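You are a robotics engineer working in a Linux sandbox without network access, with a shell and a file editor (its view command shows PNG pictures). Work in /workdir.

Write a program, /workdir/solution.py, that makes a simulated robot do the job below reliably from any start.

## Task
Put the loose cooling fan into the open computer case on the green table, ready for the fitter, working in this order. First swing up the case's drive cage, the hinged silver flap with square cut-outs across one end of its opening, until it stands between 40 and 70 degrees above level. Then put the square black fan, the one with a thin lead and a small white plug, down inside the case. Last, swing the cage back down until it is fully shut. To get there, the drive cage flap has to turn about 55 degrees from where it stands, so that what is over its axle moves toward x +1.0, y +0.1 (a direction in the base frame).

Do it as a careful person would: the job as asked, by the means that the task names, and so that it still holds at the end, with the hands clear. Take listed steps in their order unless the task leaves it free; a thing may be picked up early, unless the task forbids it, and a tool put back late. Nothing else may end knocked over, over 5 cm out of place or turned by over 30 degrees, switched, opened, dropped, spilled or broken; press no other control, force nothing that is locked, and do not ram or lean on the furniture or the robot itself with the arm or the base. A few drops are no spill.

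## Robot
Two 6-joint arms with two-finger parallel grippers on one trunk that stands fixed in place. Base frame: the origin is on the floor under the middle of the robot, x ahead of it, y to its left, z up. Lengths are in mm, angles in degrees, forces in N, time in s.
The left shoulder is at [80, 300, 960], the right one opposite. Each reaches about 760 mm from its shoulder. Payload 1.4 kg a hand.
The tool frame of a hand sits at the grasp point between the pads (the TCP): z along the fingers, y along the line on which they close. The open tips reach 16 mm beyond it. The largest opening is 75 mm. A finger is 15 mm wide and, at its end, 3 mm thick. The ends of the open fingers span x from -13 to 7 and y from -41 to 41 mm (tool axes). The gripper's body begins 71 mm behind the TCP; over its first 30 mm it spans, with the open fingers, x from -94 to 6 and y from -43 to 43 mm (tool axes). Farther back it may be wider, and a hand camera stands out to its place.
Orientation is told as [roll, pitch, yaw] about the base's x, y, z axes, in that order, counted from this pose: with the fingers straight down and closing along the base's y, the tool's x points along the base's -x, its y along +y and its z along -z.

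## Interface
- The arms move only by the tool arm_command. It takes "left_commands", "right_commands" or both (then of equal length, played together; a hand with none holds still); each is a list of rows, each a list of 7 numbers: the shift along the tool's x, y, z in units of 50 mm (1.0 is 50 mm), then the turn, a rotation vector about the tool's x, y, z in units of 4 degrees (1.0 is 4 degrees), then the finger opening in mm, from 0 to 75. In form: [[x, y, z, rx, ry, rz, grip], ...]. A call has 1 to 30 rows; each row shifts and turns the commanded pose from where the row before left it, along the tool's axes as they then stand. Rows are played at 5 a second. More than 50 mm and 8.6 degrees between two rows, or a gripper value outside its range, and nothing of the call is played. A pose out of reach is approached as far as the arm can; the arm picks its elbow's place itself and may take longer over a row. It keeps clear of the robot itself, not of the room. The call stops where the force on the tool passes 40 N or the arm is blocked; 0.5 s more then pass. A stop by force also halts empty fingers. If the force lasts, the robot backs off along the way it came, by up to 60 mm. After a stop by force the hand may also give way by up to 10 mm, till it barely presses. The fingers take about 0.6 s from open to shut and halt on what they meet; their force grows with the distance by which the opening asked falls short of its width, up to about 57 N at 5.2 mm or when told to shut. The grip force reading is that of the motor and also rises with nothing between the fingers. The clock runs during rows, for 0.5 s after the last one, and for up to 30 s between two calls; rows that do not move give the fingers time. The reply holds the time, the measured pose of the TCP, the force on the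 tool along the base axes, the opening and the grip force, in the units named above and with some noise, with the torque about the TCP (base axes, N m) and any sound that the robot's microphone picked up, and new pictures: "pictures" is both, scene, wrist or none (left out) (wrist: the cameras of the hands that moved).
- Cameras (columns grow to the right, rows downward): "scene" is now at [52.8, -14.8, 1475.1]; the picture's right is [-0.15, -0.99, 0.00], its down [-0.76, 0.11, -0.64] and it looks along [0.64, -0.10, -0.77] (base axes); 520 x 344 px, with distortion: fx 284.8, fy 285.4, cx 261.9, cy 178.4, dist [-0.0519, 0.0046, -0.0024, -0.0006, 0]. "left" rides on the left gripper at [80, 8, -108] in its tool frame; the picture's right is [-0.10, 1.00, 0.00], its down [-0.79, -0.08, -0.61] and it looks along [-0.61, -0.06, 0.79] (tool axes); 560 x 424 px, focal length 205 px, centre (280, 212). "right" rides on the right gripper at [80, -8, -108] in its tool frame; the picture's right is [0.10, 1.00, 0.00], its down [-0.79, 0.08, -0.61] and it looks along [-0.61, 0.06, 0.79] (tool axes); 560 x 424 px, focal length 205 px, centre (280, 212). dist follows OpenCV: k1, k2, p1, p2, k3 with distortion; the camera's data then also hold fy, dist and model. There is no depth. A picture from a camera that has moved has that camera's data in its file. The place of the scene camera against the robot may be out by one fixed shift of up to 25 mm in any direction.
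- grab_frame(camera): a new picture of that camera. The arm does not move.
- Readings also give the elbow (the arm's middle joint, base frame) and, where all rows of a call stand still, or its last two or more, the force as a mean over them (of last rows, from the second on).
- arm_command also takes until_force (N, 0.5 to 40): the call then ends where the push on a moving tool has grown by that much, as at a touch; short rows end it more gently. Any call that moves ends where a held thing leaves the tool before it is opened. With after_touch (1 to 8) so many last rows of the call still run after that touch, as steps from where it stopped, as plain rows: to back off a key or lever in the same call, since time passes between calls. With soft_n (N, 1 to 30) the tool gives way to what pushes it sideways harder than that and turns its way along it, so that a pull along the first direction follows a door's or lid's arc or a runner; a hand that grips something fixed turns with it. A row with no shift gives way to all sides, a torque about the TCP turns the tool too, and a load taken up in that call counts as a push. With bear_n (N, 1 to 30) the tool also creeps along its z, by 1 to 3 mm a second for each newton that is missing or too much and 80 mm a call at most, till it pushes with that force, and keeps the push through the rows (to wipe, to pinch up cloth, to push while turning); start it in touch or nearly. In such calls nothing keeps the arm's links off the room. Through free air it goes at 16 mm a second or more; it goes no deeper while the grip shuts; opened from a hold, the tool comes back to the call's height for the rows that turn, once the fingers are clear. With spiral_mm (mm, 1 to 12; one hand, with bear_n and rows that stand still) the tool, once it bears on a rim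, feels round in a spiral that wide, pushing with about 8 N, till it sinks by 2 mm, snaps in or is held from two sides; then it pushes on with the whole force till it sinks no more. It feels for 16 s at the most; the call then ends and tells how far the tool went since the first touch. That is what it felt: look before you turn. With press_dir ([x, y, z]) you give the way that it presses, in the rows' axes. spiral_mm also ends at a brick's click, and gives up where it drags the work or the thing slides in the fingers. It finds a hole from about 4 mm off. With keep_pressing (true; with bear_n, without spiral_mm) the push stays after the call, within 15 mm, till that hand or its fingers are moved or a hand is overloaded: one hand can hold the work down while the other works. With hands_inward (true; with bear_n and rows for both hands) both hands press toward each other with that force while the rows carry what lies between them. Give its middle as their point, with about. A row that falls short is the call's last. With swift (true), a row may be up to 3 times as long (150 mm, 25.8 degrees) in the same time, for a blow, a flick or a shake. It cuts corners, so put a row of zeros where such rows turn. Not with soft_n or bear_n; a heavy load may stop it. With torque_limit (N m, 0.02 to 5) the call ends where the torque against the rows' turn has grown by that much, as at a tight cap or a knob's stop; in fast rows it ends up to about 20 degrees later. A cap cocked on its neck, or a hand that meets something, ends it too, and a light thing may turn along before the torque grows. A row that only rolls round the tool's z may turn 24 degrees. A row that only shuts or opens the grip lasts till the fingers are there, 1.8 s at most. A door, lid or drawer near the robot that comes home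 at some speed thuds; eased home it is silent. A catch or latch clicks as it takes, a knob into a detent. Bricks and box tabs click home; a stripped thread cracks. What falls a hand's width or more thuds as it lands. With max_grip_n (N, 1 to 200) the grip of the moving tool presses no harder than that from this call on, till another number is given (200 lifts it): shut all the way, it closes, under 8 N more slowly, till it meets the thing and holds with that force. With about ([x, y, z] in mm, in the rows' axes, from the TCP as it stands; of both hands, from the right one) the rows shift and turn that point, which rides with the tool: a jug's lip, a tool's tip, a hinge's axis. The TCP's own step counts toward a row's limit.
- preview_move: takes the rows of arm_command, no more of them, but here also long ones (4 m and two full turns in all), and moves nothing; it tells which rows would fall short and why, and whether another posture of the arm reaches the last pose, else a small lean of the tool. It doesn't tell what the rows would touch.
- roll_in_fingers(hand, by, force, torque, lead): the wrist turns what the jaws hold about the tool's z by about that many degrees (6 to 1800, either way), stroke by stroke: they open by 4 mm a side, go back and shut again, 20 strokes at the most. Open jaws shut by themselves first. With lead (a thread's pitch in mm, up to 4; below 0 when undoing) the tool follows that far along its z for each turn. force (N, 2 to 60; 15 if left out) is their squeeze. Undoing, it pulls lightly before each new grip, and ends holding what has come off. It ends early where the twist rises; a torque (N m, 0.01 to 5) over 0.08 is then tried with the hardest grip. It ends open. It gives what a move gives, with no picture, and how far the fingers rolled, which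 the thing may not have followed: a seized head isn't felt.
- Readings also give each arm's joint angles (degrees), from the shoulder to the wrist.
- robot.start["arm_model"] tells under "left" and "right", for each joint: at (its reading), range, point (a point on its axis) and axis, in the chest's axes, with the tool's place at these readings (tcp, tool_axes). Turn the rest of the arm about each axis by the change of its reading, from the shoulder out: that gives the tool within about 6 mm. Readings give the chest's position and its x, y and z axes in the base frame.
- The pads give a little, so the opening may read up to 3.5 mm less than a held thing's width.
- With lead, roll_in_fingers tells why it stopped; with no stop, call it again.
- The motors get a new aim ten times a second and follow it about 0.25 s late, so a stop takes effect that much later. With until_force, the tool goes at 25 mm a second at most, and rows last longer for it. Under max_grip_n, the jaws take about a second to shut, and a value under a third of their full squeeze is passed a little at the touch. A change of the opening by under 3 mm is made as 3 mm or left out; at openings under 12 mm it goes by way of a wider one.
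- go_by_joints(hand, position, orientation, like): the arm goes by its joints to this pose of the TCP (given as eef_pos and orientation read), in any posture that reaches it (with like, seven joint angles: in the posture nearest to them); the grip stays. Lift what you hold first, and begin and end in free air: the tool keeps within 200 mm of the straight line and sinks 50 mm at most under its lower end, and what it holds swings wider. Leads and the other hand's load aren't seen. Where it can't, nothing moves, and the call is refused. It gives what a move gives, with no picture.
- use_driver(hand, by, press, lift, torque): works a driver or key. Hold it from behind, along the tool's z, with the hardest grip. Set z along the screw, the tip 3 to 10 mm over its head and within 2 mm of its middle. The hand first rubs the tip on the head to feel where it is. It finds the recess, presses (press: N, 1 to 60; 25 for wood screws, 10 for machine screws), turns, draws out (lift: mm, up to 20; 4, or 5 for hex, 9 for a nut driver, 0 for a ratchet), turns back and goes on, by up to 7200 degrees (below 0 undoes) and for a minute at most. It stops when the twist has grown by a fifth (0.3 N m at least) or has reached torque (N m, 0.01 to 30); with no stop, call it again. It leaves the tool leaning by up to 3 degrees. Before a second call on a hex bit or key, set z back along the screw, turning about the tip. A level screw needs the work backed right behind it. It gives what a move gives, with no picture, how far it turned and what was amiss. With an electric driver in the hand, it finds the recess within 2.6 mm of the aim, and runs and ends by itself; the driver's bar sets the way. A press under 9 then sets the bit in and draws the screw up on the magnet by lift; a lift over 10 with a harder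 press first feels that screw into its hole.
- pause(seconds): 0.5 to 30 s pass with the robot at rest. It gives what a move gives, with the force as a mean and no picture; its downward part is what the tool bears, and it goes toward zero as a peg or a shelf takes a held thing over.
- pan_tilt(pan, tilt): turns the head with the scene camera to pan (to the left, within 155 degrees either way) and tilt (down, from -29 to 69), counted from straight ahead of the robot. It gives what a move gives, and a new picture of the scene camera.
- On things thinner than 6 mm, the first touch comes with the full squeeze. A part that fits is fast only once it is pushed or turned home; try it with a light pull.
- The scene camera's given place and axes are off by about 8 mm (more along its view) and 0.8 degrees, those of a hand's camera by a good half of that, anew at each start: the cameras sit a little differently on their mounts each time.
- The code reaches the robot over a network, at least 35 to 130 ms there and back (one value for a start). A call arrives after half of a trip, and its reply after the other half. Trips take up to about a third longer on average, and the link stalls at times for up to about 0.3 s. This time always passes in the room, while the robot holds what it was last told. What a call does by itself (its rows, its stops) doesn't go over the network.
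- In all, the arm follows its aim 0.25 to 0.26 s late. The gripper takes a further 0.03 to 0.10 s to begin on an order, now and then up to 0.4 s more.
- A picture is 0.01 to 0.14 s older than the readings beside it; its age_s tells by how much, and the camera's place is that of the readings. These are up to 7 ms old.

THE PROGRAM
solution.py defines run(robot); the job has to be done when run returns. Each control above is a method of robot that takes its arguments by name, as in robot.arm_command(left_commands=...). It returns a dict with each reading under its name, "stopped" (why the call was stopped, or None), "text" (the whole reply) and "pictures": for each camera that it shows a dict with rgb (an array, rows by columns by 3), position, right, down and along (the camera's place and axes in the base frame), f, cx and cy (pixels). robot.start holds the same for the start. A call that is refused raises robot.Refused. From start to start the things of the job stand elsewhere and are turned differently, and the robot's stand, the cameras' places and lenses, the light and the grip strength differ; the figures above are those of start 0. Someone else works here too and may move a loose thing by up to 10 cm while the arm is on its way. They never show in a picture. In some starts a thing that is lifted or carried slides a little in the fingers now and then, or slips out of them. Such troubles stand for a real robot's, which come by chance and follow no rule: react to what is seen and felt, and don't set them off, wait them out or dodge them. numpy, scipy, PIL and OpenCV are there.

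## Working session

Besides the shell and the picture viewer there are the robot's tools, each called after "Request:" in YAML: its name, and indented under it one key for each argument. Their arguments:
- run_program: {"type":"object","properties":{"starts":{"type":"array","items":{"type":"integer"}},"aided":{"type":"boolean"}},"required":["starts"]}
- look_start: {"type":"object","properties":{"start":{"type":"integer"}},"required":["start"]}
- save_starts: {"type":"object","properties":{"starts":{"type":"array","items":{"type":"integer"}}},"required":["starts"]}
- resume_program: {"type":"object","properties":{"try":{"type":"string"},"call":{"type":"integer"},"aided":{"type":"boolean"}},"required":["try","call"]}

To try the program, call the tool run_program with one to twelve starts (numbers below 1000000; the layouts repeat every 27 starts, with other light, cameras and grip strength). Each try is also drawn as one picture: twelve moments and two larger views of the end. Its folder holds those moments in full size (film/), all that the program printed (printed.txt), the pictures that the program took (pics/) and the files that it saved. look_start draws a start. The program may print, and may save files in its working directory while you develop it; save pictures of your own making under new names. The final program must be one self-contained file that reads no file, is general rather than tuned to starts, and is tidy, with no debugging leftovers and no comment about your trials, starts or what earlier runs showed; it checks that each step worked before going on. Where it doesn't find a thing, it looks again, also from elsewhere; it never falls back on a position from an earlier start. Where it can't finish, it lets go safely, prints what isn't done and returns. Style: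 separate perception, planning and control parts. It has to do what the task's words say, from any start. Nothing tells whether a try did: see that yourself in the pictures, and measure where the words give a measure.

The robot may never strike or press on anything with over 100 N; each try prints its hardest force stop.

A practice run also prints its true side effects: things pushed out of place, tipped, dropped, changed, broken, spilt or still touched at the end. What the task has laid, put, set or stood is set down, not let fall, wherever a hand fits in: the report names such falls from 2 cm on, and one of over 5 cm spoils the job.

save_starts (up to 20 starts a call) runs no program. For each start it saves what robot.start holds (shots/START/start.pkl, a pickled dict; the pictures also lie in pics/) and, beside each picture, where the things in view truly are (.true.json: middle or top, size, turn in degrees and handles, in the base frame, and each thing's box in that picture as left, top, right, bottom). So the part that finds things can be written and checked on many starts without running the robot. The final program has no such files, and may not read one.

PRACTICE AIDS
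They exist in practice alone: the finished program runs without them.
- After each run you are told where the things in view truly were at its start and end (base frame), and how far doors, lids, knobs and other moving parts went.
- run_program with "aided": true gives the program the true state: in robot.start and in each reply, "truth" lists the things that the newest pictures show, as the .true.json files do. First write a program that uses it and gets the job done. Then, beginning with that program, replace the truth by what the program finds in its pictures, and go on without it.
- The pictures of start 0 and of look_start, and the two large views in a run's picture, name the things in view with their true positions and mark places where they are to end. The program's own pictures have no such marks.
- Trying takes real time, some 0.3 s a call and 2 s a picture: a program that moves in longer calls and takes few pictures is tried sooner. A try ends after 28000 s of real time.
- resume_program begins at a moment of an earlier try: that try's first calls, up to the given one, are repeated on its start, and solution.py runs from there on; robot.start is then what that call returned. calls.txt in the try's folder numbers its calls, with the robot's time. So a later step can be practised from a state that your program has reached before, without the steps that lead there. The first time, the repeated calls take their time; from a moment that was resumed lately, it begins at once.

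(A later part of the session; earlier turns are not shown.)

View /workdir/dev/m0.png

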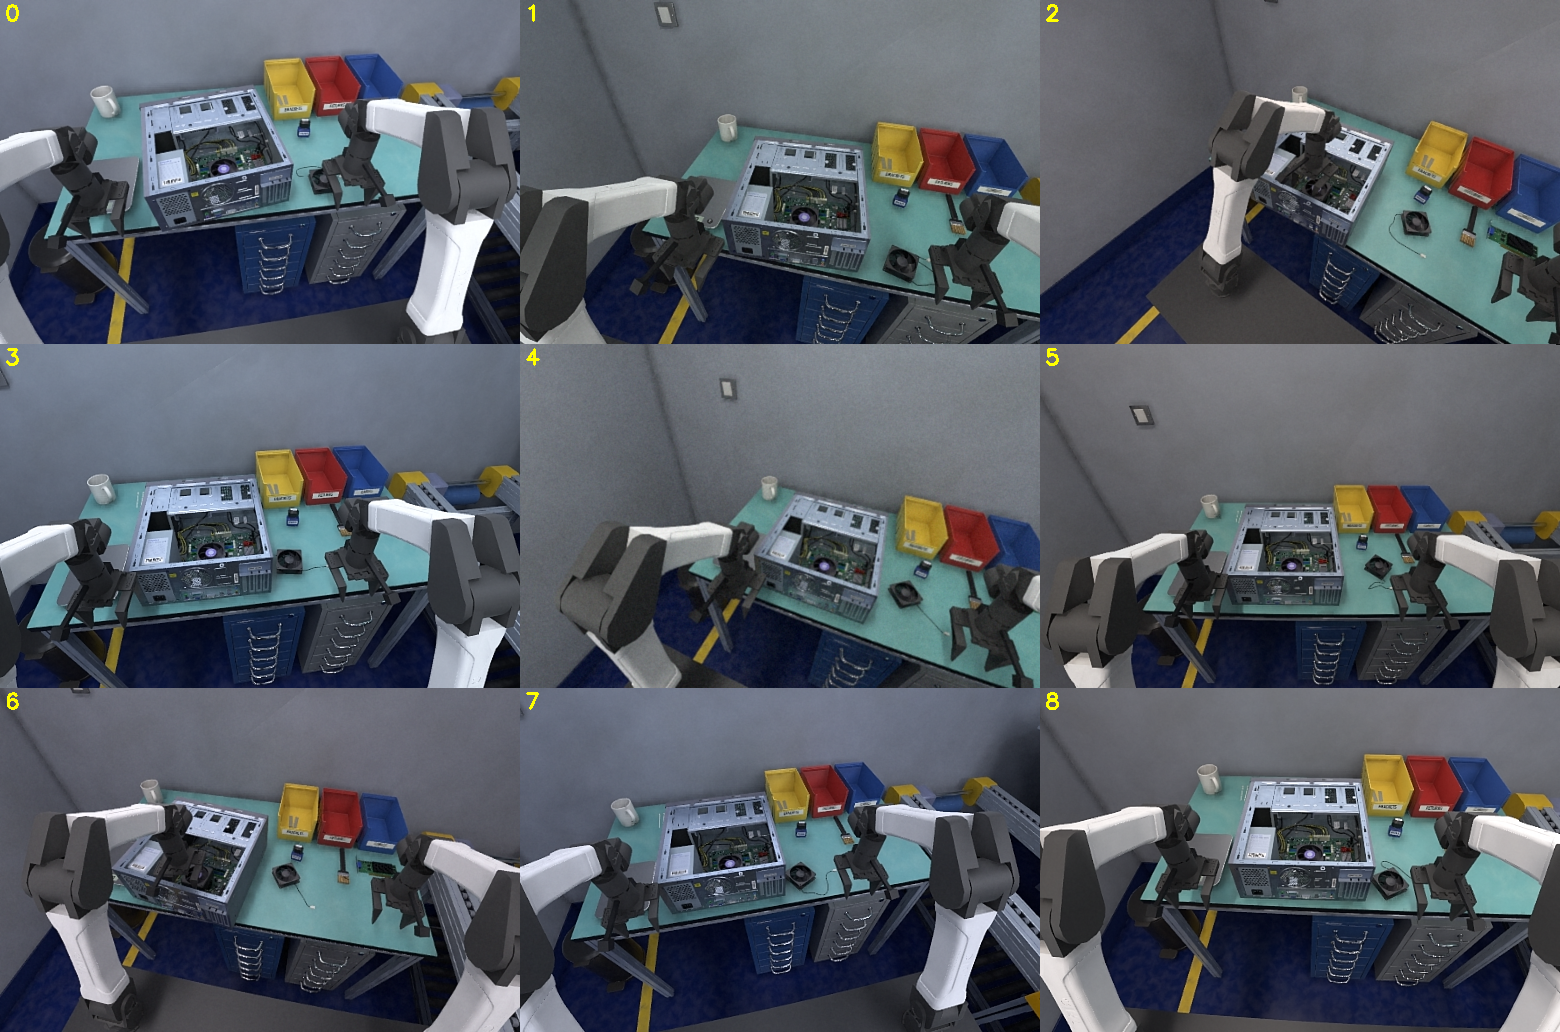

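View /workdir/dev/a.png

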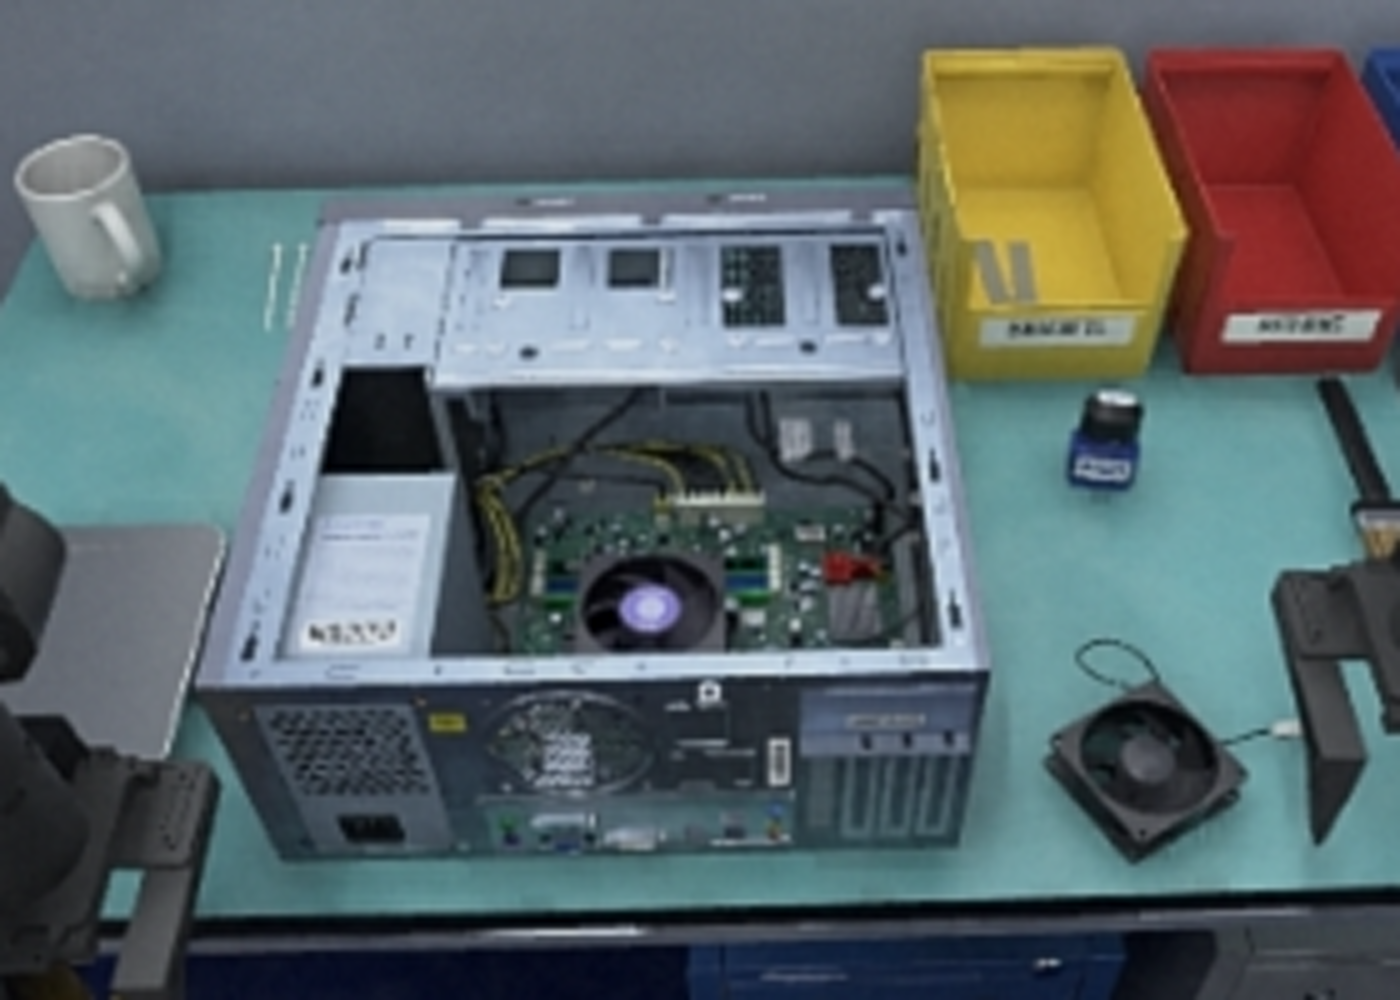

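```bash
cd /workdir; cat > dev/kin.py <<'E'
import numpy as np
from scipy.spatial.transform import Rotation as Rot
R0=np.diag([-1.,1.,-1.])
def rot(axis,deg):
    a=np.asarray(axis,float); return Rot.from_rotvec(a/np.linalg.norm(a)*np.radians(deg)).as_matrix()
def ori2R(o): return Rot.from_euler('xyz',o,degrees=True).as_matrix()@R0
def R2ori(R): return Rot.from_matrix(R@R0.T).as_euler('xyz',degrees=True)
class Arm:
    def __init__(s,start,side):
        m=start['arm_model'][side]; s.side=side
        s.idx=[i for i in range(7) if np.linalg.norm(m['axis'][i])>0.5]
        c=np.array(start['chest position'])
        s.at=np.array(m['at'])[s.idx]; s.rng=np.array(m['range'])[s.idx]
        s.pt=np.array(m['point'])[s.idx]+c; s.ax=np.array(m['axis'])[s.idx]; s.ax/=np.linalg.norm(s.ax,axis=1)[:,None]
        s.tcp=np.array(m['tcp'])+c; u,_,vt=np.linalg.svd(np.array(m['tool_axes']).T); s.R=u@vt
    def fk(s,q,full=False):
        R=np.eye(3);t=np.zeros(3);P=[];A=[]
        for i in range(6):
            P.append(R@s.pt[i]+t);A.append(R@s.ax[i])
            r=rot(s.ax[i],q[i]-s.at[i]); t=t+R@(s.pt[i]-r@s.pt[i]); R=R@r
        if full: return R@s.tcp+t,R@s.R,np.array(P),np.array(A)
        return R@s.tcp+t,R@s.R
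    def ik(s,p,R,q0=None,it=60):
        q=s.at.copy() if q0 is None else np.array(q0,float)
        for _ in range(it):
            pp,RR,P,A=s.fk(q,True)
            e=np.r_[p-pp,200*Rot.from_matrix(R@RR.T).as_rotvec()]
            if np.linalg.norm(e)<0.1: break
            J=np.vstack([np.cross(A,pp-P).T,200*A.T])
            dq=np.degrees(np.linalg.solve(J.T@J+100*np.eye(6),J.T@e))
            dq*=min(1,25/np.abs(dq).max())
            q=np.clip(q+dq,s.rng[:,0],s.rng[:,1])
        return q,np.linalg.norm(e)
def pose(heading,tilt,roll):
    "heading: azimuth of lean; tilt from vertical; roll about tool z"
    return rot([0,0,1],heading)@rot([0,1,0],-tilt)@R0@rot([0,0,1],roll)
E
cat > dev/t1.py <<'E'
import pickle,sys; sys.path.insert(0,'dev')
from kin import *
d=pickle.load(open('shots/0/start.pkl','rb'))
a=Arm(d,'right')
print(a.fk(a.at), ori2R(d['right_orientation']))
for z in (800,930,1050,1150):
  for roll in (0,90,115):
    out=[]
    for tilt in (0,10,20,30,40,50,60,70,90):
        best=None;q=None
        for r in range(400,800,10):
            q2,e=a.ik(np.array([60+r,-300,z]),pose(0,tilt,roll),q)
            if e<1: best=(r,q2);q=q2
        out.append(best[0] if best else None)
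    print(z,roll,out)
print(a.ik(np.array([60+480,-300,800]),pose(0,0,0)))
E
python3 dev/t1.py
```

```text
(array([ 398.3, -301.2,  884.2]), array([[-9.99992000e-01, -4.59992655e-06,  3.99995742e-03],
       [ 4.59992655e-06,  9.99997355e-01,  2.29997552e-03],
       [-3.99995742e-03,  2.29997552e-03, -9.99989355e-01]])) [[-9.99993908e-01 -6.09233293e-06  3.49064610e-03]
 [ 0.00000000e+00  9.99998477e-01  1.74532837e-03]
 [-3.49065142e-03  1.74531773e-03 -9.99992385e-01]]
800 0 [480, 520, 570, 610, 650, 690, 720, 740, 760]
800 90 [520, 570, 610, 650, 680, 720, 740, 750, 750]
800 115 [540, 590, 630, 670, 700, 730, 750, 750, 740]
930 0 [430, 480, 530, 570, 620, 660, 700, 730, 770]
930 90 [470, 530, 570, 620, 660, 700, 730, 750, 770]
930 115 [490, 550, 600, 640, 680, 720, 740, 760, 770]
1050 0 [None, None, 450, 500, 560, 610, 660, 700, 760]
1050 90 [None, 410, 500, 560, 610, 650, 690, 730, 760]
1050 115 [None, 440, 520, 580, 630, 670, 710, 740, 770]
1150 0 [None, None, None, None, 460, 520, 580, 640, 720]
1150 90 [None, None, None, 450, 530, 580, 640, 680, 730]
1150 115 [None, None, None, 480, 550, 610, 660, 700, 740]
(array([-8.37926069e-03,  7.22894607e+01,  3.14654922e+01,  7.62288357e+01,
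        9.00027858e+01, -8.64607886e-03]), np.float64(0.07211823507599731))
```

```bash
cd /workdir; python3 -c "
import pickle,numpy as np,cv2
ims=[]
for s,c in ((2,'left'),(6,'left'),(0,'right'),(22,'right')):
    d=pickle.load(open(f'shots/{s}/start.pkl','rb'))
    ims.append(cv2.resize(d['pictures'][c]['rgb'][:,:,::-1],None,fx=1.5,fy=1.5,interpolation=cv2.INTER_CUBIC))
cv2.imwrite('dev/a.png',np.vstack([np.hstack(ims[:2]),np.hstack(ims[2:])]))
"
```

```text
(no output)
```

View /workdir/dev/a.png

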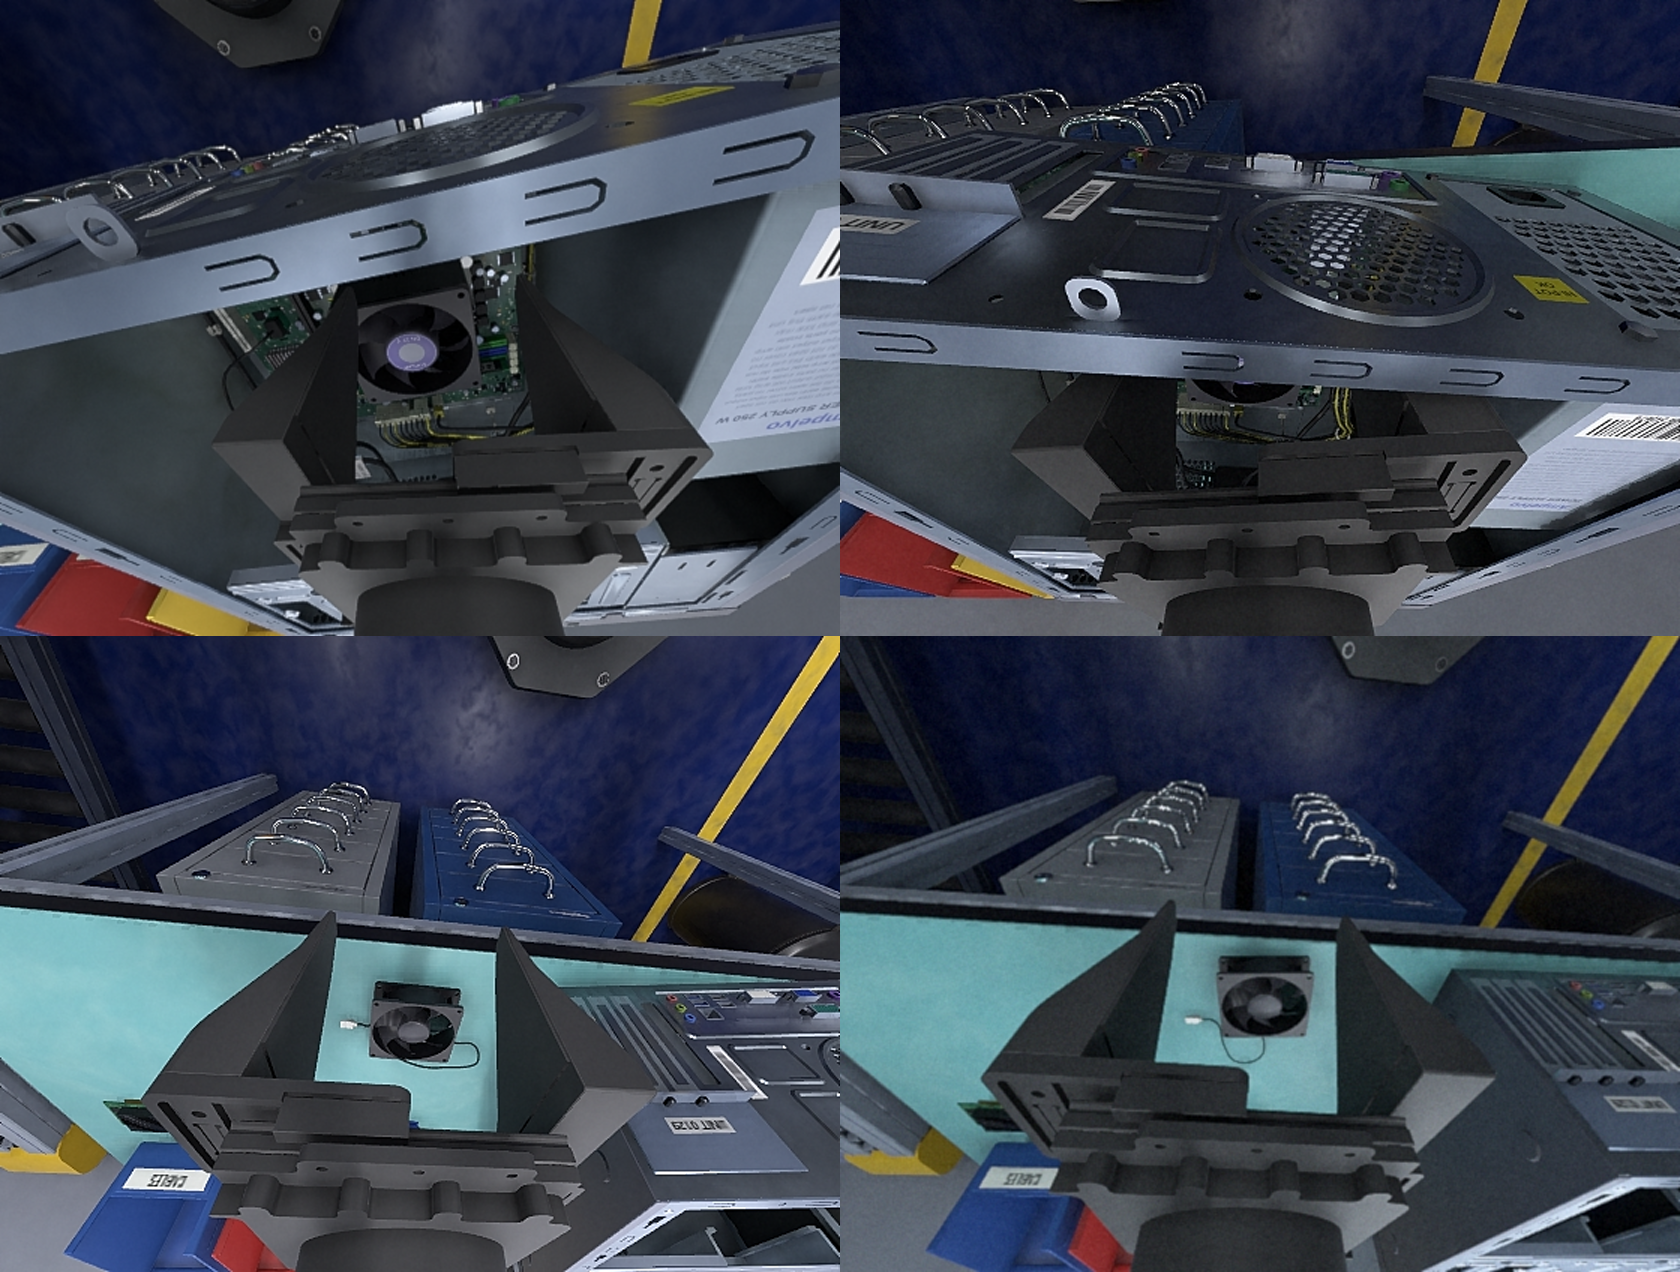

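```bash
cd /workdir; cat > dev/base.py <<'E'
import pickle
class Hand:
    def __init__(s,robot,side):
        s.r=robot;s.side=side;s.kin=Arm(robot.start,side) if 'arm_model' in robot.start else None
        s.take(robot.start); s.cp,s.cR=s.p.copy(),s.R.copy(); s.grip=75.
    def take(s,rep):
        s.rep=rep; s.p=np.array(rep[s.side+'_eef_pos']); s.R=ori2R(rep[s.side+'_orientation']); s.F=np.array(rep[s.side+'_force'])
        s.q=np.array(rep[s.side+'_joint angles'])[[0,1,3,4,5,6]]; s.w=rep[s.side+'_gripper_width']
    def rows(s,way,step=30,ang=6,grip=None):
        p,R=s.cp,s.cR; rows=[]; g=s.grip if grip is None else grip
        for p1,R1 in way:
            p1=np.array(p1,float); rv=Rot.from_matrix(R.T@R1).as_rotvec()
            n=max(1,int(np.ceil(max(np.linalg.norm(p1-p)/step,np.degrees(np.linalg.norm(rv))/ang))))
            d=(p1-p)/n
            for i in range(n):
                rows.append([*(R.T@d/50),*(np.degrees(rv)/n/4),g]); R=R@Rot.from_rotvec(rv/n).as_matrix()
            p,R=p1,R1
        return [[float(v) for v in r] for r in rows],p,R
    def move(s,way,step=30,ang=6,grip=None,hold=0,tag='',**kw):
        rows,p,R=s.rows(way,step,ang,grip)
        if grip is not None: s.grip=grip
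        rows+= [[0,0,0,0,0,0,float(s.grip)]]*hold
        for i in range(0,len(rows),30):
            k=dict(kw)
            if i+30<len(rows): k.pop('pictures',None)
            rep=s.r.arm_command(**{s.side+'_commands':rows[i:i+30]},**k); s.take(rep)
            if rep['stopped']: break
        s.cp,s.cR=p,R
        print(f"{tag} t={rep['clock']} {s.side} cmd {np.round(p,1)} err {np.round(s.p-p,1)} rot {np.round(np.degrees(Rot.from_matrix(s.R@R.T).as_rotvec()),1)} F {s.F} w {s.w} q {s.q} stop {rep['stopped']}")
        if rep['stopped']: print(rep['text'][:0]); s.cp,s.cR=s.p.copy(),s.R.copy()
        return rep
def truth(rep): return {t['name']:t for t in rep['truth']['things']} if isinstance(rep['truth'],dict) and 'things' in rep['truth'] else rep['truth']
def keep(name,rep): pickle.dump(rep,open(name+'.pkl','wb'))
E
cat > dev/e1.py <<'E'
def run(robot):
    print(type(robot.start['truth']), str(robot.start['truth'])[:600])
    R=Hand(robot,'right'); L=Hand(robot,'left')
    L.move([(L.p+[0,0,100],pose(0,0,0)),([300,420,1000],pose(20,10,0))])
    R.move([([400,-260,950],pose(0,0,0))])
    R.move([([490,-212,900],pose(10,0,0))]); keep('f1',robot.grab_frame(camera='right'))
    print(R.rep['text'])
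    R.move([],hold=2); R.move([],hold=2)
    R.move([([530,-205,850],pose(10,0,0))]); keep('f2',robot.grab_frame(camera='right'))
    R.move([([530,-205,825],pose(10,0,0))]); keep('f3',robot.grab_frame(camera='right'))
    R.move([([450,-212,1000],pose(10,10,0))])
    R.move([([450,-50,1030],pose(30,25,0))]); keep('c1',robot.grab_frame(camera='right'))
    R.move([([540,0,1000],pose(25,30,0))]); keep('c2',robot.grab_frame(camera='right'))
    R.move([([600,20,1000],pose(15,45,0))]); keep('c3',robot.grab_frame(camera='right'))
    R.move([([600,20,1060],pose(15,45,0)),([640,20,1060],pose(15,55,0))]); keep('c4',robot.grab_frame(camera='right'))
    keep('s1',robot.grab_frame(camera='scene'))
    R.move([([400,-300,1050],pose(0,30,0)),([300,-420,1000],pose(-20,10,0))])
    keep('s2',robot.pan_tilt(pan=5,tilt=48))
E
cat > dev/mk.sh <<'E'
#!/bin/bash
cd /workdir; cat dev/kin.py dev/base.py "$@" > solution.py
E
chmod +x dev/mk.sh; dev/mk.sh dev/e1.py
```

```text
(no output)
```

Request:
run_program:
  starts: [15]
  aided: true

```text
start 15: the program ran to its end; ended at 21 s after 22 calls; force stops 0; side effects: none; picture: runs/004_start15/film.png
truly, at the start (base frame, mm): drive cage flap middle [725.0, 61.0, 932.0], turned to -0.0 degrees (shut 0.0, open 95.0); case fan middle [490.0, -212.0, 792.0], turned 120.0 degrees; computer case middle [635.0, 82.0, 860.0], turned -90.0 degrees; fan rotor middle [490.0, -212.0, 794.0], turned to 0.0 degrees (shut 0.0, open 360.0); fan plug middle [520.0, -304.0, 783.0], turned -180.0 degrees; power supply fan rotor middle [469.0, 204.0, 883.0], turned to 0.0 degrees (shut 0.0, open 360.0); fan lead middle [551.0, -233.0, 781.0]; kitchen scale tare button middle [494.0, 365.0, 799.0], slid to -0.0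 (shut 0.0, open 2.0); card slot cover middle [462.0, -28.0, 841.0], turned -90.0 degrees; kitchen scale middle [580.0, 420.0, 789.0], turned -90.0 degrees; pass stamp middle [730.0, -230.0, 815.0], turned -100.0 degrees; dust brush middle [727.0, -410.0, 786.0], turned -180.0 degrees; processor fan rotor middle [564.0, 61.0, 844.0], turned to -0.0 degrees (shut 0.0, open 360.0); top grey drawer cabinet drawer middle [578.0, -430.0, 537.0], slid to 0.0 (shut 0.0, open 315.0); low-profile memory module middle [637.0, 62.0, 805.0], turned -90.0 degrees; graphics card middle [742.0, -542.0, 787.0], turned -180.0 degrees
truly, at the end (base frame, mm): drive cage flap middle [725.0, 61.0, 932.0], turned to -0.0 degrees (shut 0.0, open 95.0); case fan middle [490.0, -212.0, 792.0], turned 120.0 degrees; computer case middle [635.0, 82.0, 860.0], turned -90.0 degrees; kitchen scale tare button middle [494.0, 365.0, 799.0], slid to -0.0 (shut 0.0, open 2.0); power supply fan rotor middle [469.0, 204.0, 883.0], turned to 0.0 degrees (shut 0.0, open 360.0); kitchen scale middle [580.0, 420.0, 789.0], turned -90.0 degrees; fan rotor middle [490.0, -212.0, 794.0], turned to 0.0 degrees (shut 0.0, open 360.0); fan lead middle [551.0, -233.0, 781.0]
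truly, parts that move: drive cage flap turns from 0 (shut) to 95 (open) degrees: -0 at the start, -0 to -0 on the way, -0 at the end; fan rotor turns from 0 (shut) to 360 (open) degrees: 0 at the start, 0 to 0 on the way, 0 at the end; power supply fan rotor turns from 0 (shut) to 360 (open) degrees: 0 at the start, 0 to 0 on the way, 0 at the end; kitchen scale tare button slides from 0 (shut) to 2 (open) mm: -0 at the start, -0 to -0 on the way, -0 at the end; processor fan rotor turns from 0 (shut) to 360 (open) degrees: -0 at the start, -0 to -0 on the way, -0 at the end; top grey drawer cabinet drawer slides from 0 (shut) to 315 (open) mm: 0 at the start, 0 to 0 on the way, 0 at the end; top blue drawer cabinet drawer slides from 0 (shut) to 315 (open) mm: 0 at the start, 0 to 0 on the way, 0 at the end
w 74.9 q [ 5.7 26.4 80.6 74.3 89.7  5.4] stop None
 t=4.9 right cmd [ 490. -212.  900.] err [-1.2 -1.   3.3] rot [ 0.2 -0.5 -0.4] F [-11.2  -2.5  -1.6] w 74.9 q [11.3 52.1 46.6 80.8 89.9  1.6] stop None
clock: 4.9
left_eef_pos: [296.7, 420.2, 996.3]
left_orientation: [0.2, -8.9, 20.2]
left_force: [0.7, -0.2, -2.2]
left_ft_torque: [-0.01, 0.09, -0.03]
left_gripper_width: 74.9
left_grip_force: 0.1
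left_joint angles: [-26.4, 0.1, 0.0, 99.9, 71.2, 89.2, -6.1]
left_elbow: [78.0, 309.0, 1224.2]
right_eef_pos: [488.8, -213.0, 903.3]
right_orientation: [0.1, -0.5, 9.6]
right_force: [-11.2, -2.5, -1.6]
right_ft_torque: [0.09, 0.0, -0.02]
right_gripper_width: 74.9
right_grip_force: 0.1
right_joint angles: [11.3, 52.1, 0.0, 46.6, 80.8, 89.9, 1.6]
right_elbow: [284.0, -255.0, 1122.0]
right joints allow a turn about the tool's z of: [120.0, -120.0]
chest position: [0.0, -0.1, 959.8]
chest axes: [[1.0, 0.0, -0.0001], [0.0, 1.0, 0.0], [0.0001, 0.0, 1.0]]
head pan, tilt: [-1.5, 49.9]
 t=5.9 right cmd [ 490. -212.  900.] err [-0.9 -0.8  3.3] rot [ 0.3 -0.5 -0.4] F [-7.6 -1.6 -1.6] w 74.9 q [11.3 52.1 46.6 80.7 89.8  1.7] stop None
 t=6.8 right cmd [ 490. -212.  900.] err [-0.9 -0.8  3.3] rot [ 0.3 -0.5 -0.4] F [-7.6 -1.9 -2. ] w 74.9 q [11.3 52.2 46.6 80.7 89.8  1.7] stop None
 t=8.0 right cmd [ 530. -205.  850.] err [-3.2 -0.2 10.5] rot [ 0.4 -1.  -0.3] F [-4.9 -1.2  2.3] w 74.9 q [11.3 72.  18.  89.  89.8  1.6] stop None
 t=8.8 right cmd [ 530. -205.  825.] err [-6.7 -1.3 -1.3] rot [-0.   0.8 -0.3] F [ 2.8  0.7 -1.4] w 74.9 q [11.2 70.  30.7 80.  89.8  1.6] stop None
 t=10.8 right cmd [ 450. -212. 1000.] err [-3.8 -1.4 -3.1] rot [-0.3  0.9  0.3] F [-3.9 -1.6 -4.1] w 74.9 q [12.6 30.7 60.8 79.4 90.5  2.3] stop None
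 t=12.6 right cmd [ 450.  -50. 1030.] err [-8.2 -1.9  5.2] rot [ 0.2  0.1 -0.1] F [-8.8 -6.4 -5.9] w 74.9 q [33.1 31.1 52.9 71.1 91.1  3. ] stop None
 t=13.8 right cmd [ 540.    0. 1000.] err [-36.  -16.3  23.2] rot [0.3 0.  2.4] F [-3.2 -2.2  0.8] w 74.9 q [33.  54.5 15.6 79.9 92.6  5. ] stop None
 t=15.2 right cmd [ 600.   20. 1000.] err [-36.2 -17.2   6.6] rot [-1.   1.7  2. ] F [7.5 5.1 3.2] w 74.9 q [ 33.4  49.8  34.9  53.4 101.4  11.7] stop None
 t=16.0 right cmd [ 640.   20. 1060.] err [-77.2 -17.4 -33.4] rot [-3.5 10.9  2.1] F [ 4.6  2.6 -0.2] w 74.9 q [ 33.4  55.7  18.7  63.3 101.4  11.7] stop None
 t=20.3 right cmd [ 300. -420. 1000.] err [-24.7  21.7  67.5] rot [-3.9  2.7  9.7] F [2.4 0.9 2.4] w 74.9 q [-20.6  -3.4  86.9  87.4  92.8 -10.9] stop None
```

```bash
cd /workdir; ls -R runs/004_start15; head -c 1500 runs/004_start15/printed.txt; cat runs/004_start15/calls.txt | cut -c1-200; cat > dev/show.py <<'E'
import sys,pickle,cv2,numpy as np
def img(f):
    if f.endswith('.pkl'):
        d=pickle.load(open(f,'rb')); return [p['rgb'][:,:,::-1] for p in d['pictures'].values()][0]
    return cv2.imread(f)
sc=float(sys.argv[1]); nc=int(sys.argv[2]); ims=[]
for f in sys.argv[3:]:
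    im=img(f); c=np.zeros((424,560,3),np.uint8); c[:im.shape[0],:im.shape[1]]=im[:424,:560]
    c=cv2.resize(c,None,fx=sc,fy=sc,interpolation=cv2.INTER_CUBIC); cv2.putText(c,'/'.join(f.split('/')[-3:]),(5,15),0,0.5,(0,255,255),1); ims.append(c)
while len(ims)%nc: ims.append(ims[0]*0)
cv2.imwrite('/workdir/dev/a.png',np.vstack([np.hstack(ims[i:i+nc]) for i in range(0,len(ims),nc)]))
E
cd runs/004_start15; python3 ../../dev/show.py 1.6 2 $(find . -name 'f[123].pkl' | sort) $(find . -name c1.pkl)
```

```text
runs/004_start15:
c1.pkl
c2.pkl
c3.pkl
c4.pkl
calls.txt
f1.pkl
f2.pkl
f3.pkl
film
film.png
pics
printed.txt
s1.pkl
s2.pkl
solution.py

runs/004_start15/film:
00_0s.png
01_0s.png
02_6s.png
03_6s.png
04_13s.png
05_13s.png
06_16s.png
07_16s.png
08_21s.png
09_21s.png
10_21s.png
11_21s.png

runs/004_start15/pics:
000_left.json
000_left.png
000_right.json
000_right.png
000_scene.json
000_scene.png
004_right.json
004_right.png
009_right.json
009_right.png
011_right.json
011_right.png
015_right.json
015_right.png
017_right.json
017_right.png
019_right.json
019_right.png
021_right.json
021_right.png
022_scene.json
022_scene.png
024_scene.json
024_scene.png
<class 'list'> [{'name': 'drive cage flap', 'centre': [725.0, 61.0, 932.0], 'handles': [[658.0, -4.0, 934.0]], 'moves': 'turns', 'axis': [0.0, 1.0, 0.0], 'pivot': [786.0, 46.0, 937.0], 'now': -0.0, 'shut_open': [0.0, 95.0]}, {'name': 'case fan', 'centre': [490.0, -212.0, 792.0], 'size': [80.0, 80.0, 25.0], 'yaw': 120.0, 'tilt': 0, 'foot_top_z': [780.0, 805.0]}, {'name': 'computer case', 'centre': [635.0, 82.0, 860.0], 'size': [373.0, 390.0, 161.0], 'yaw': -90.0, 'tilt': 0, 'foot_top_z': [780.0, 941.0]}, {'name': 'fan rotor', 'centre': [490.0, -212.0, 794.0], 'moves': 'turns', 'axis': [0.0, 0.0, 1.0], 'pivot'
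 t=2.4 left cmd [ 300.  420. 1000.] err [-3.3  0.1 -3.8] rot [-0.2  1.2  0.2] F [-1.9 -2.2 -3.1] w 74.9 q [-26.4   0.1  99.9  71.2  89.2  -6.1] stop None
 t=3.5 right cmd [ 400. -260.  950.] err [-2.2 -1.4 -6.8] rot [0.2 1.3 0.3] F [-2.4 -0.6 -2.5] w 74.9 q [ 5.7 26.4 80.6 74.3 89.7  5.4] stop None
 t=4.9 right cmd [ 490. -212.  900.] err [-1.2 -1.   3.3] rot [ 0.2 -0.5 -0.4] F [-11.2  -2.5  -1.6] w 74.9 q [11.3 52.1 46.6 80.8 89.9  1.6] stop None
clock: 4.9
left_eef_pos: [296.7, 420.2, 996.3]
left_orientation: [0.2, -8.9, 20.2]
left_force: [0.7, -0.2, -2.2]
left_ft_torque: [-0.01, 0.09, -0.03]
left_gripper_width: 74.9
left_grip_force: 0.1
left_joint angles: [-26.4, 0.1, 0.0, 99.9, 71.2, 89.2, -6.1]
left_elbow: [78.0, 309.0, 1224.2]
right_eef_pos: [488.8, -213.0, 903.3]
right_orientation: [0.1, -0.5, 9.6]
right_force: [-11.2, -2.5, -1.6]
right_ft_torque: [0.09, 0.0, -0.021 2.4 s arm_command
2 3.5 s arm_command
3 4.9 s arm_command
4 4.9 s grab_frame
5 5.9 s arm_command
6 6.8 s arm_command
7 8.0 s arm_command
8 8.1 s grab_frame
9 8.8 s arm_command
10 8.9 s grab_frame
11 10.8 s arm_command
12 12.6 s arm_command
13 12.6 s grab_frame
14 13.8 s arm_command
15 13.8 s grab_frame
16 15.2 s arm_command
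17 15.2 s grab_frame
18 16.0 s arm_command
19 16.1 s grab_frame
20 16.1 s grab_frame
21 20.3 s arm_command
22 21.4 s pan_tilt
```

View /workdir/dev/a.png

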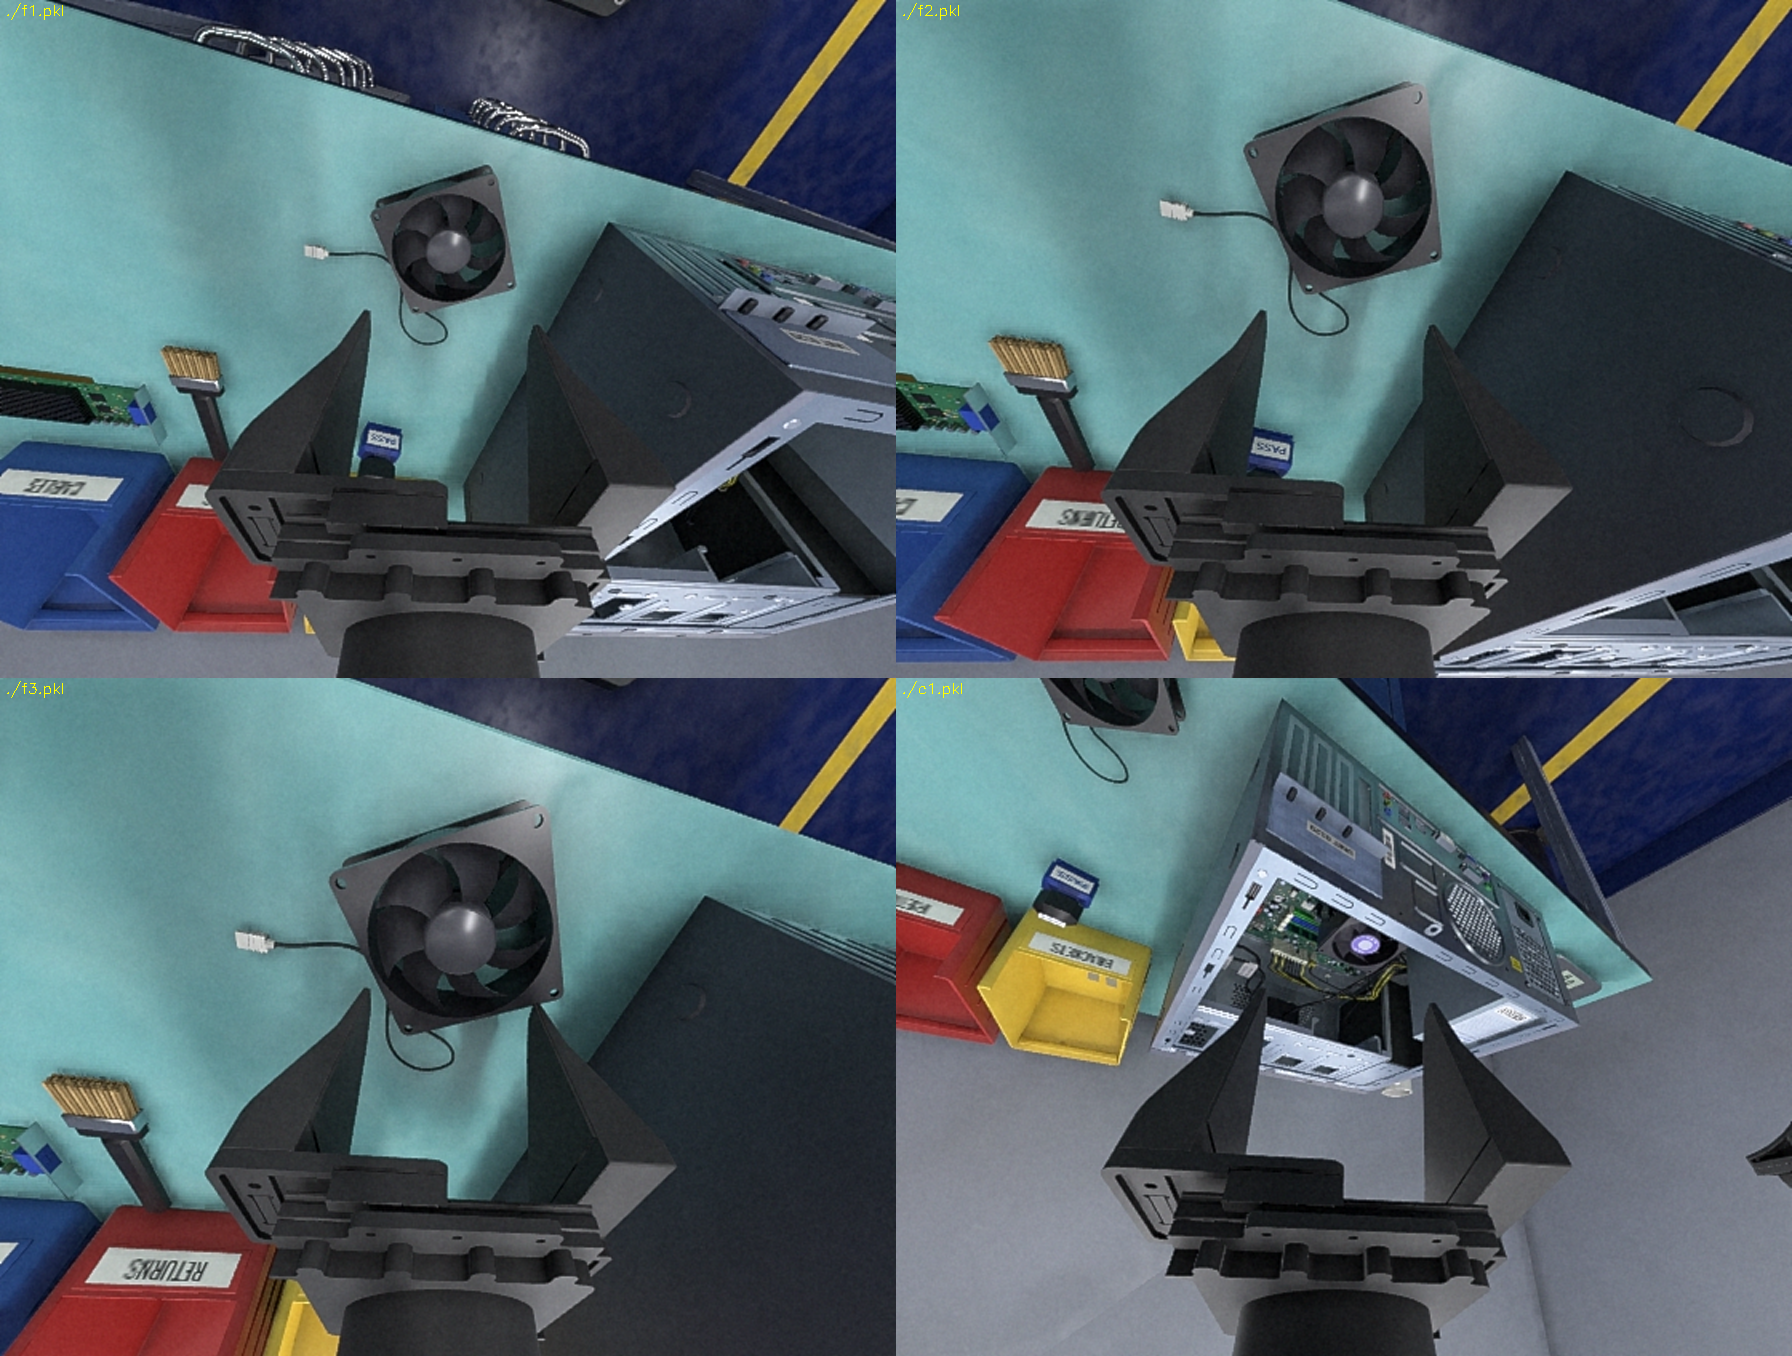

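```bash
cd /workdir/runs/004_start15; python3 ../../dev/show.py 1.6 2 c2.pkl c3.pkl c4.pkl s1.pkl
```

```text
(no output)
```

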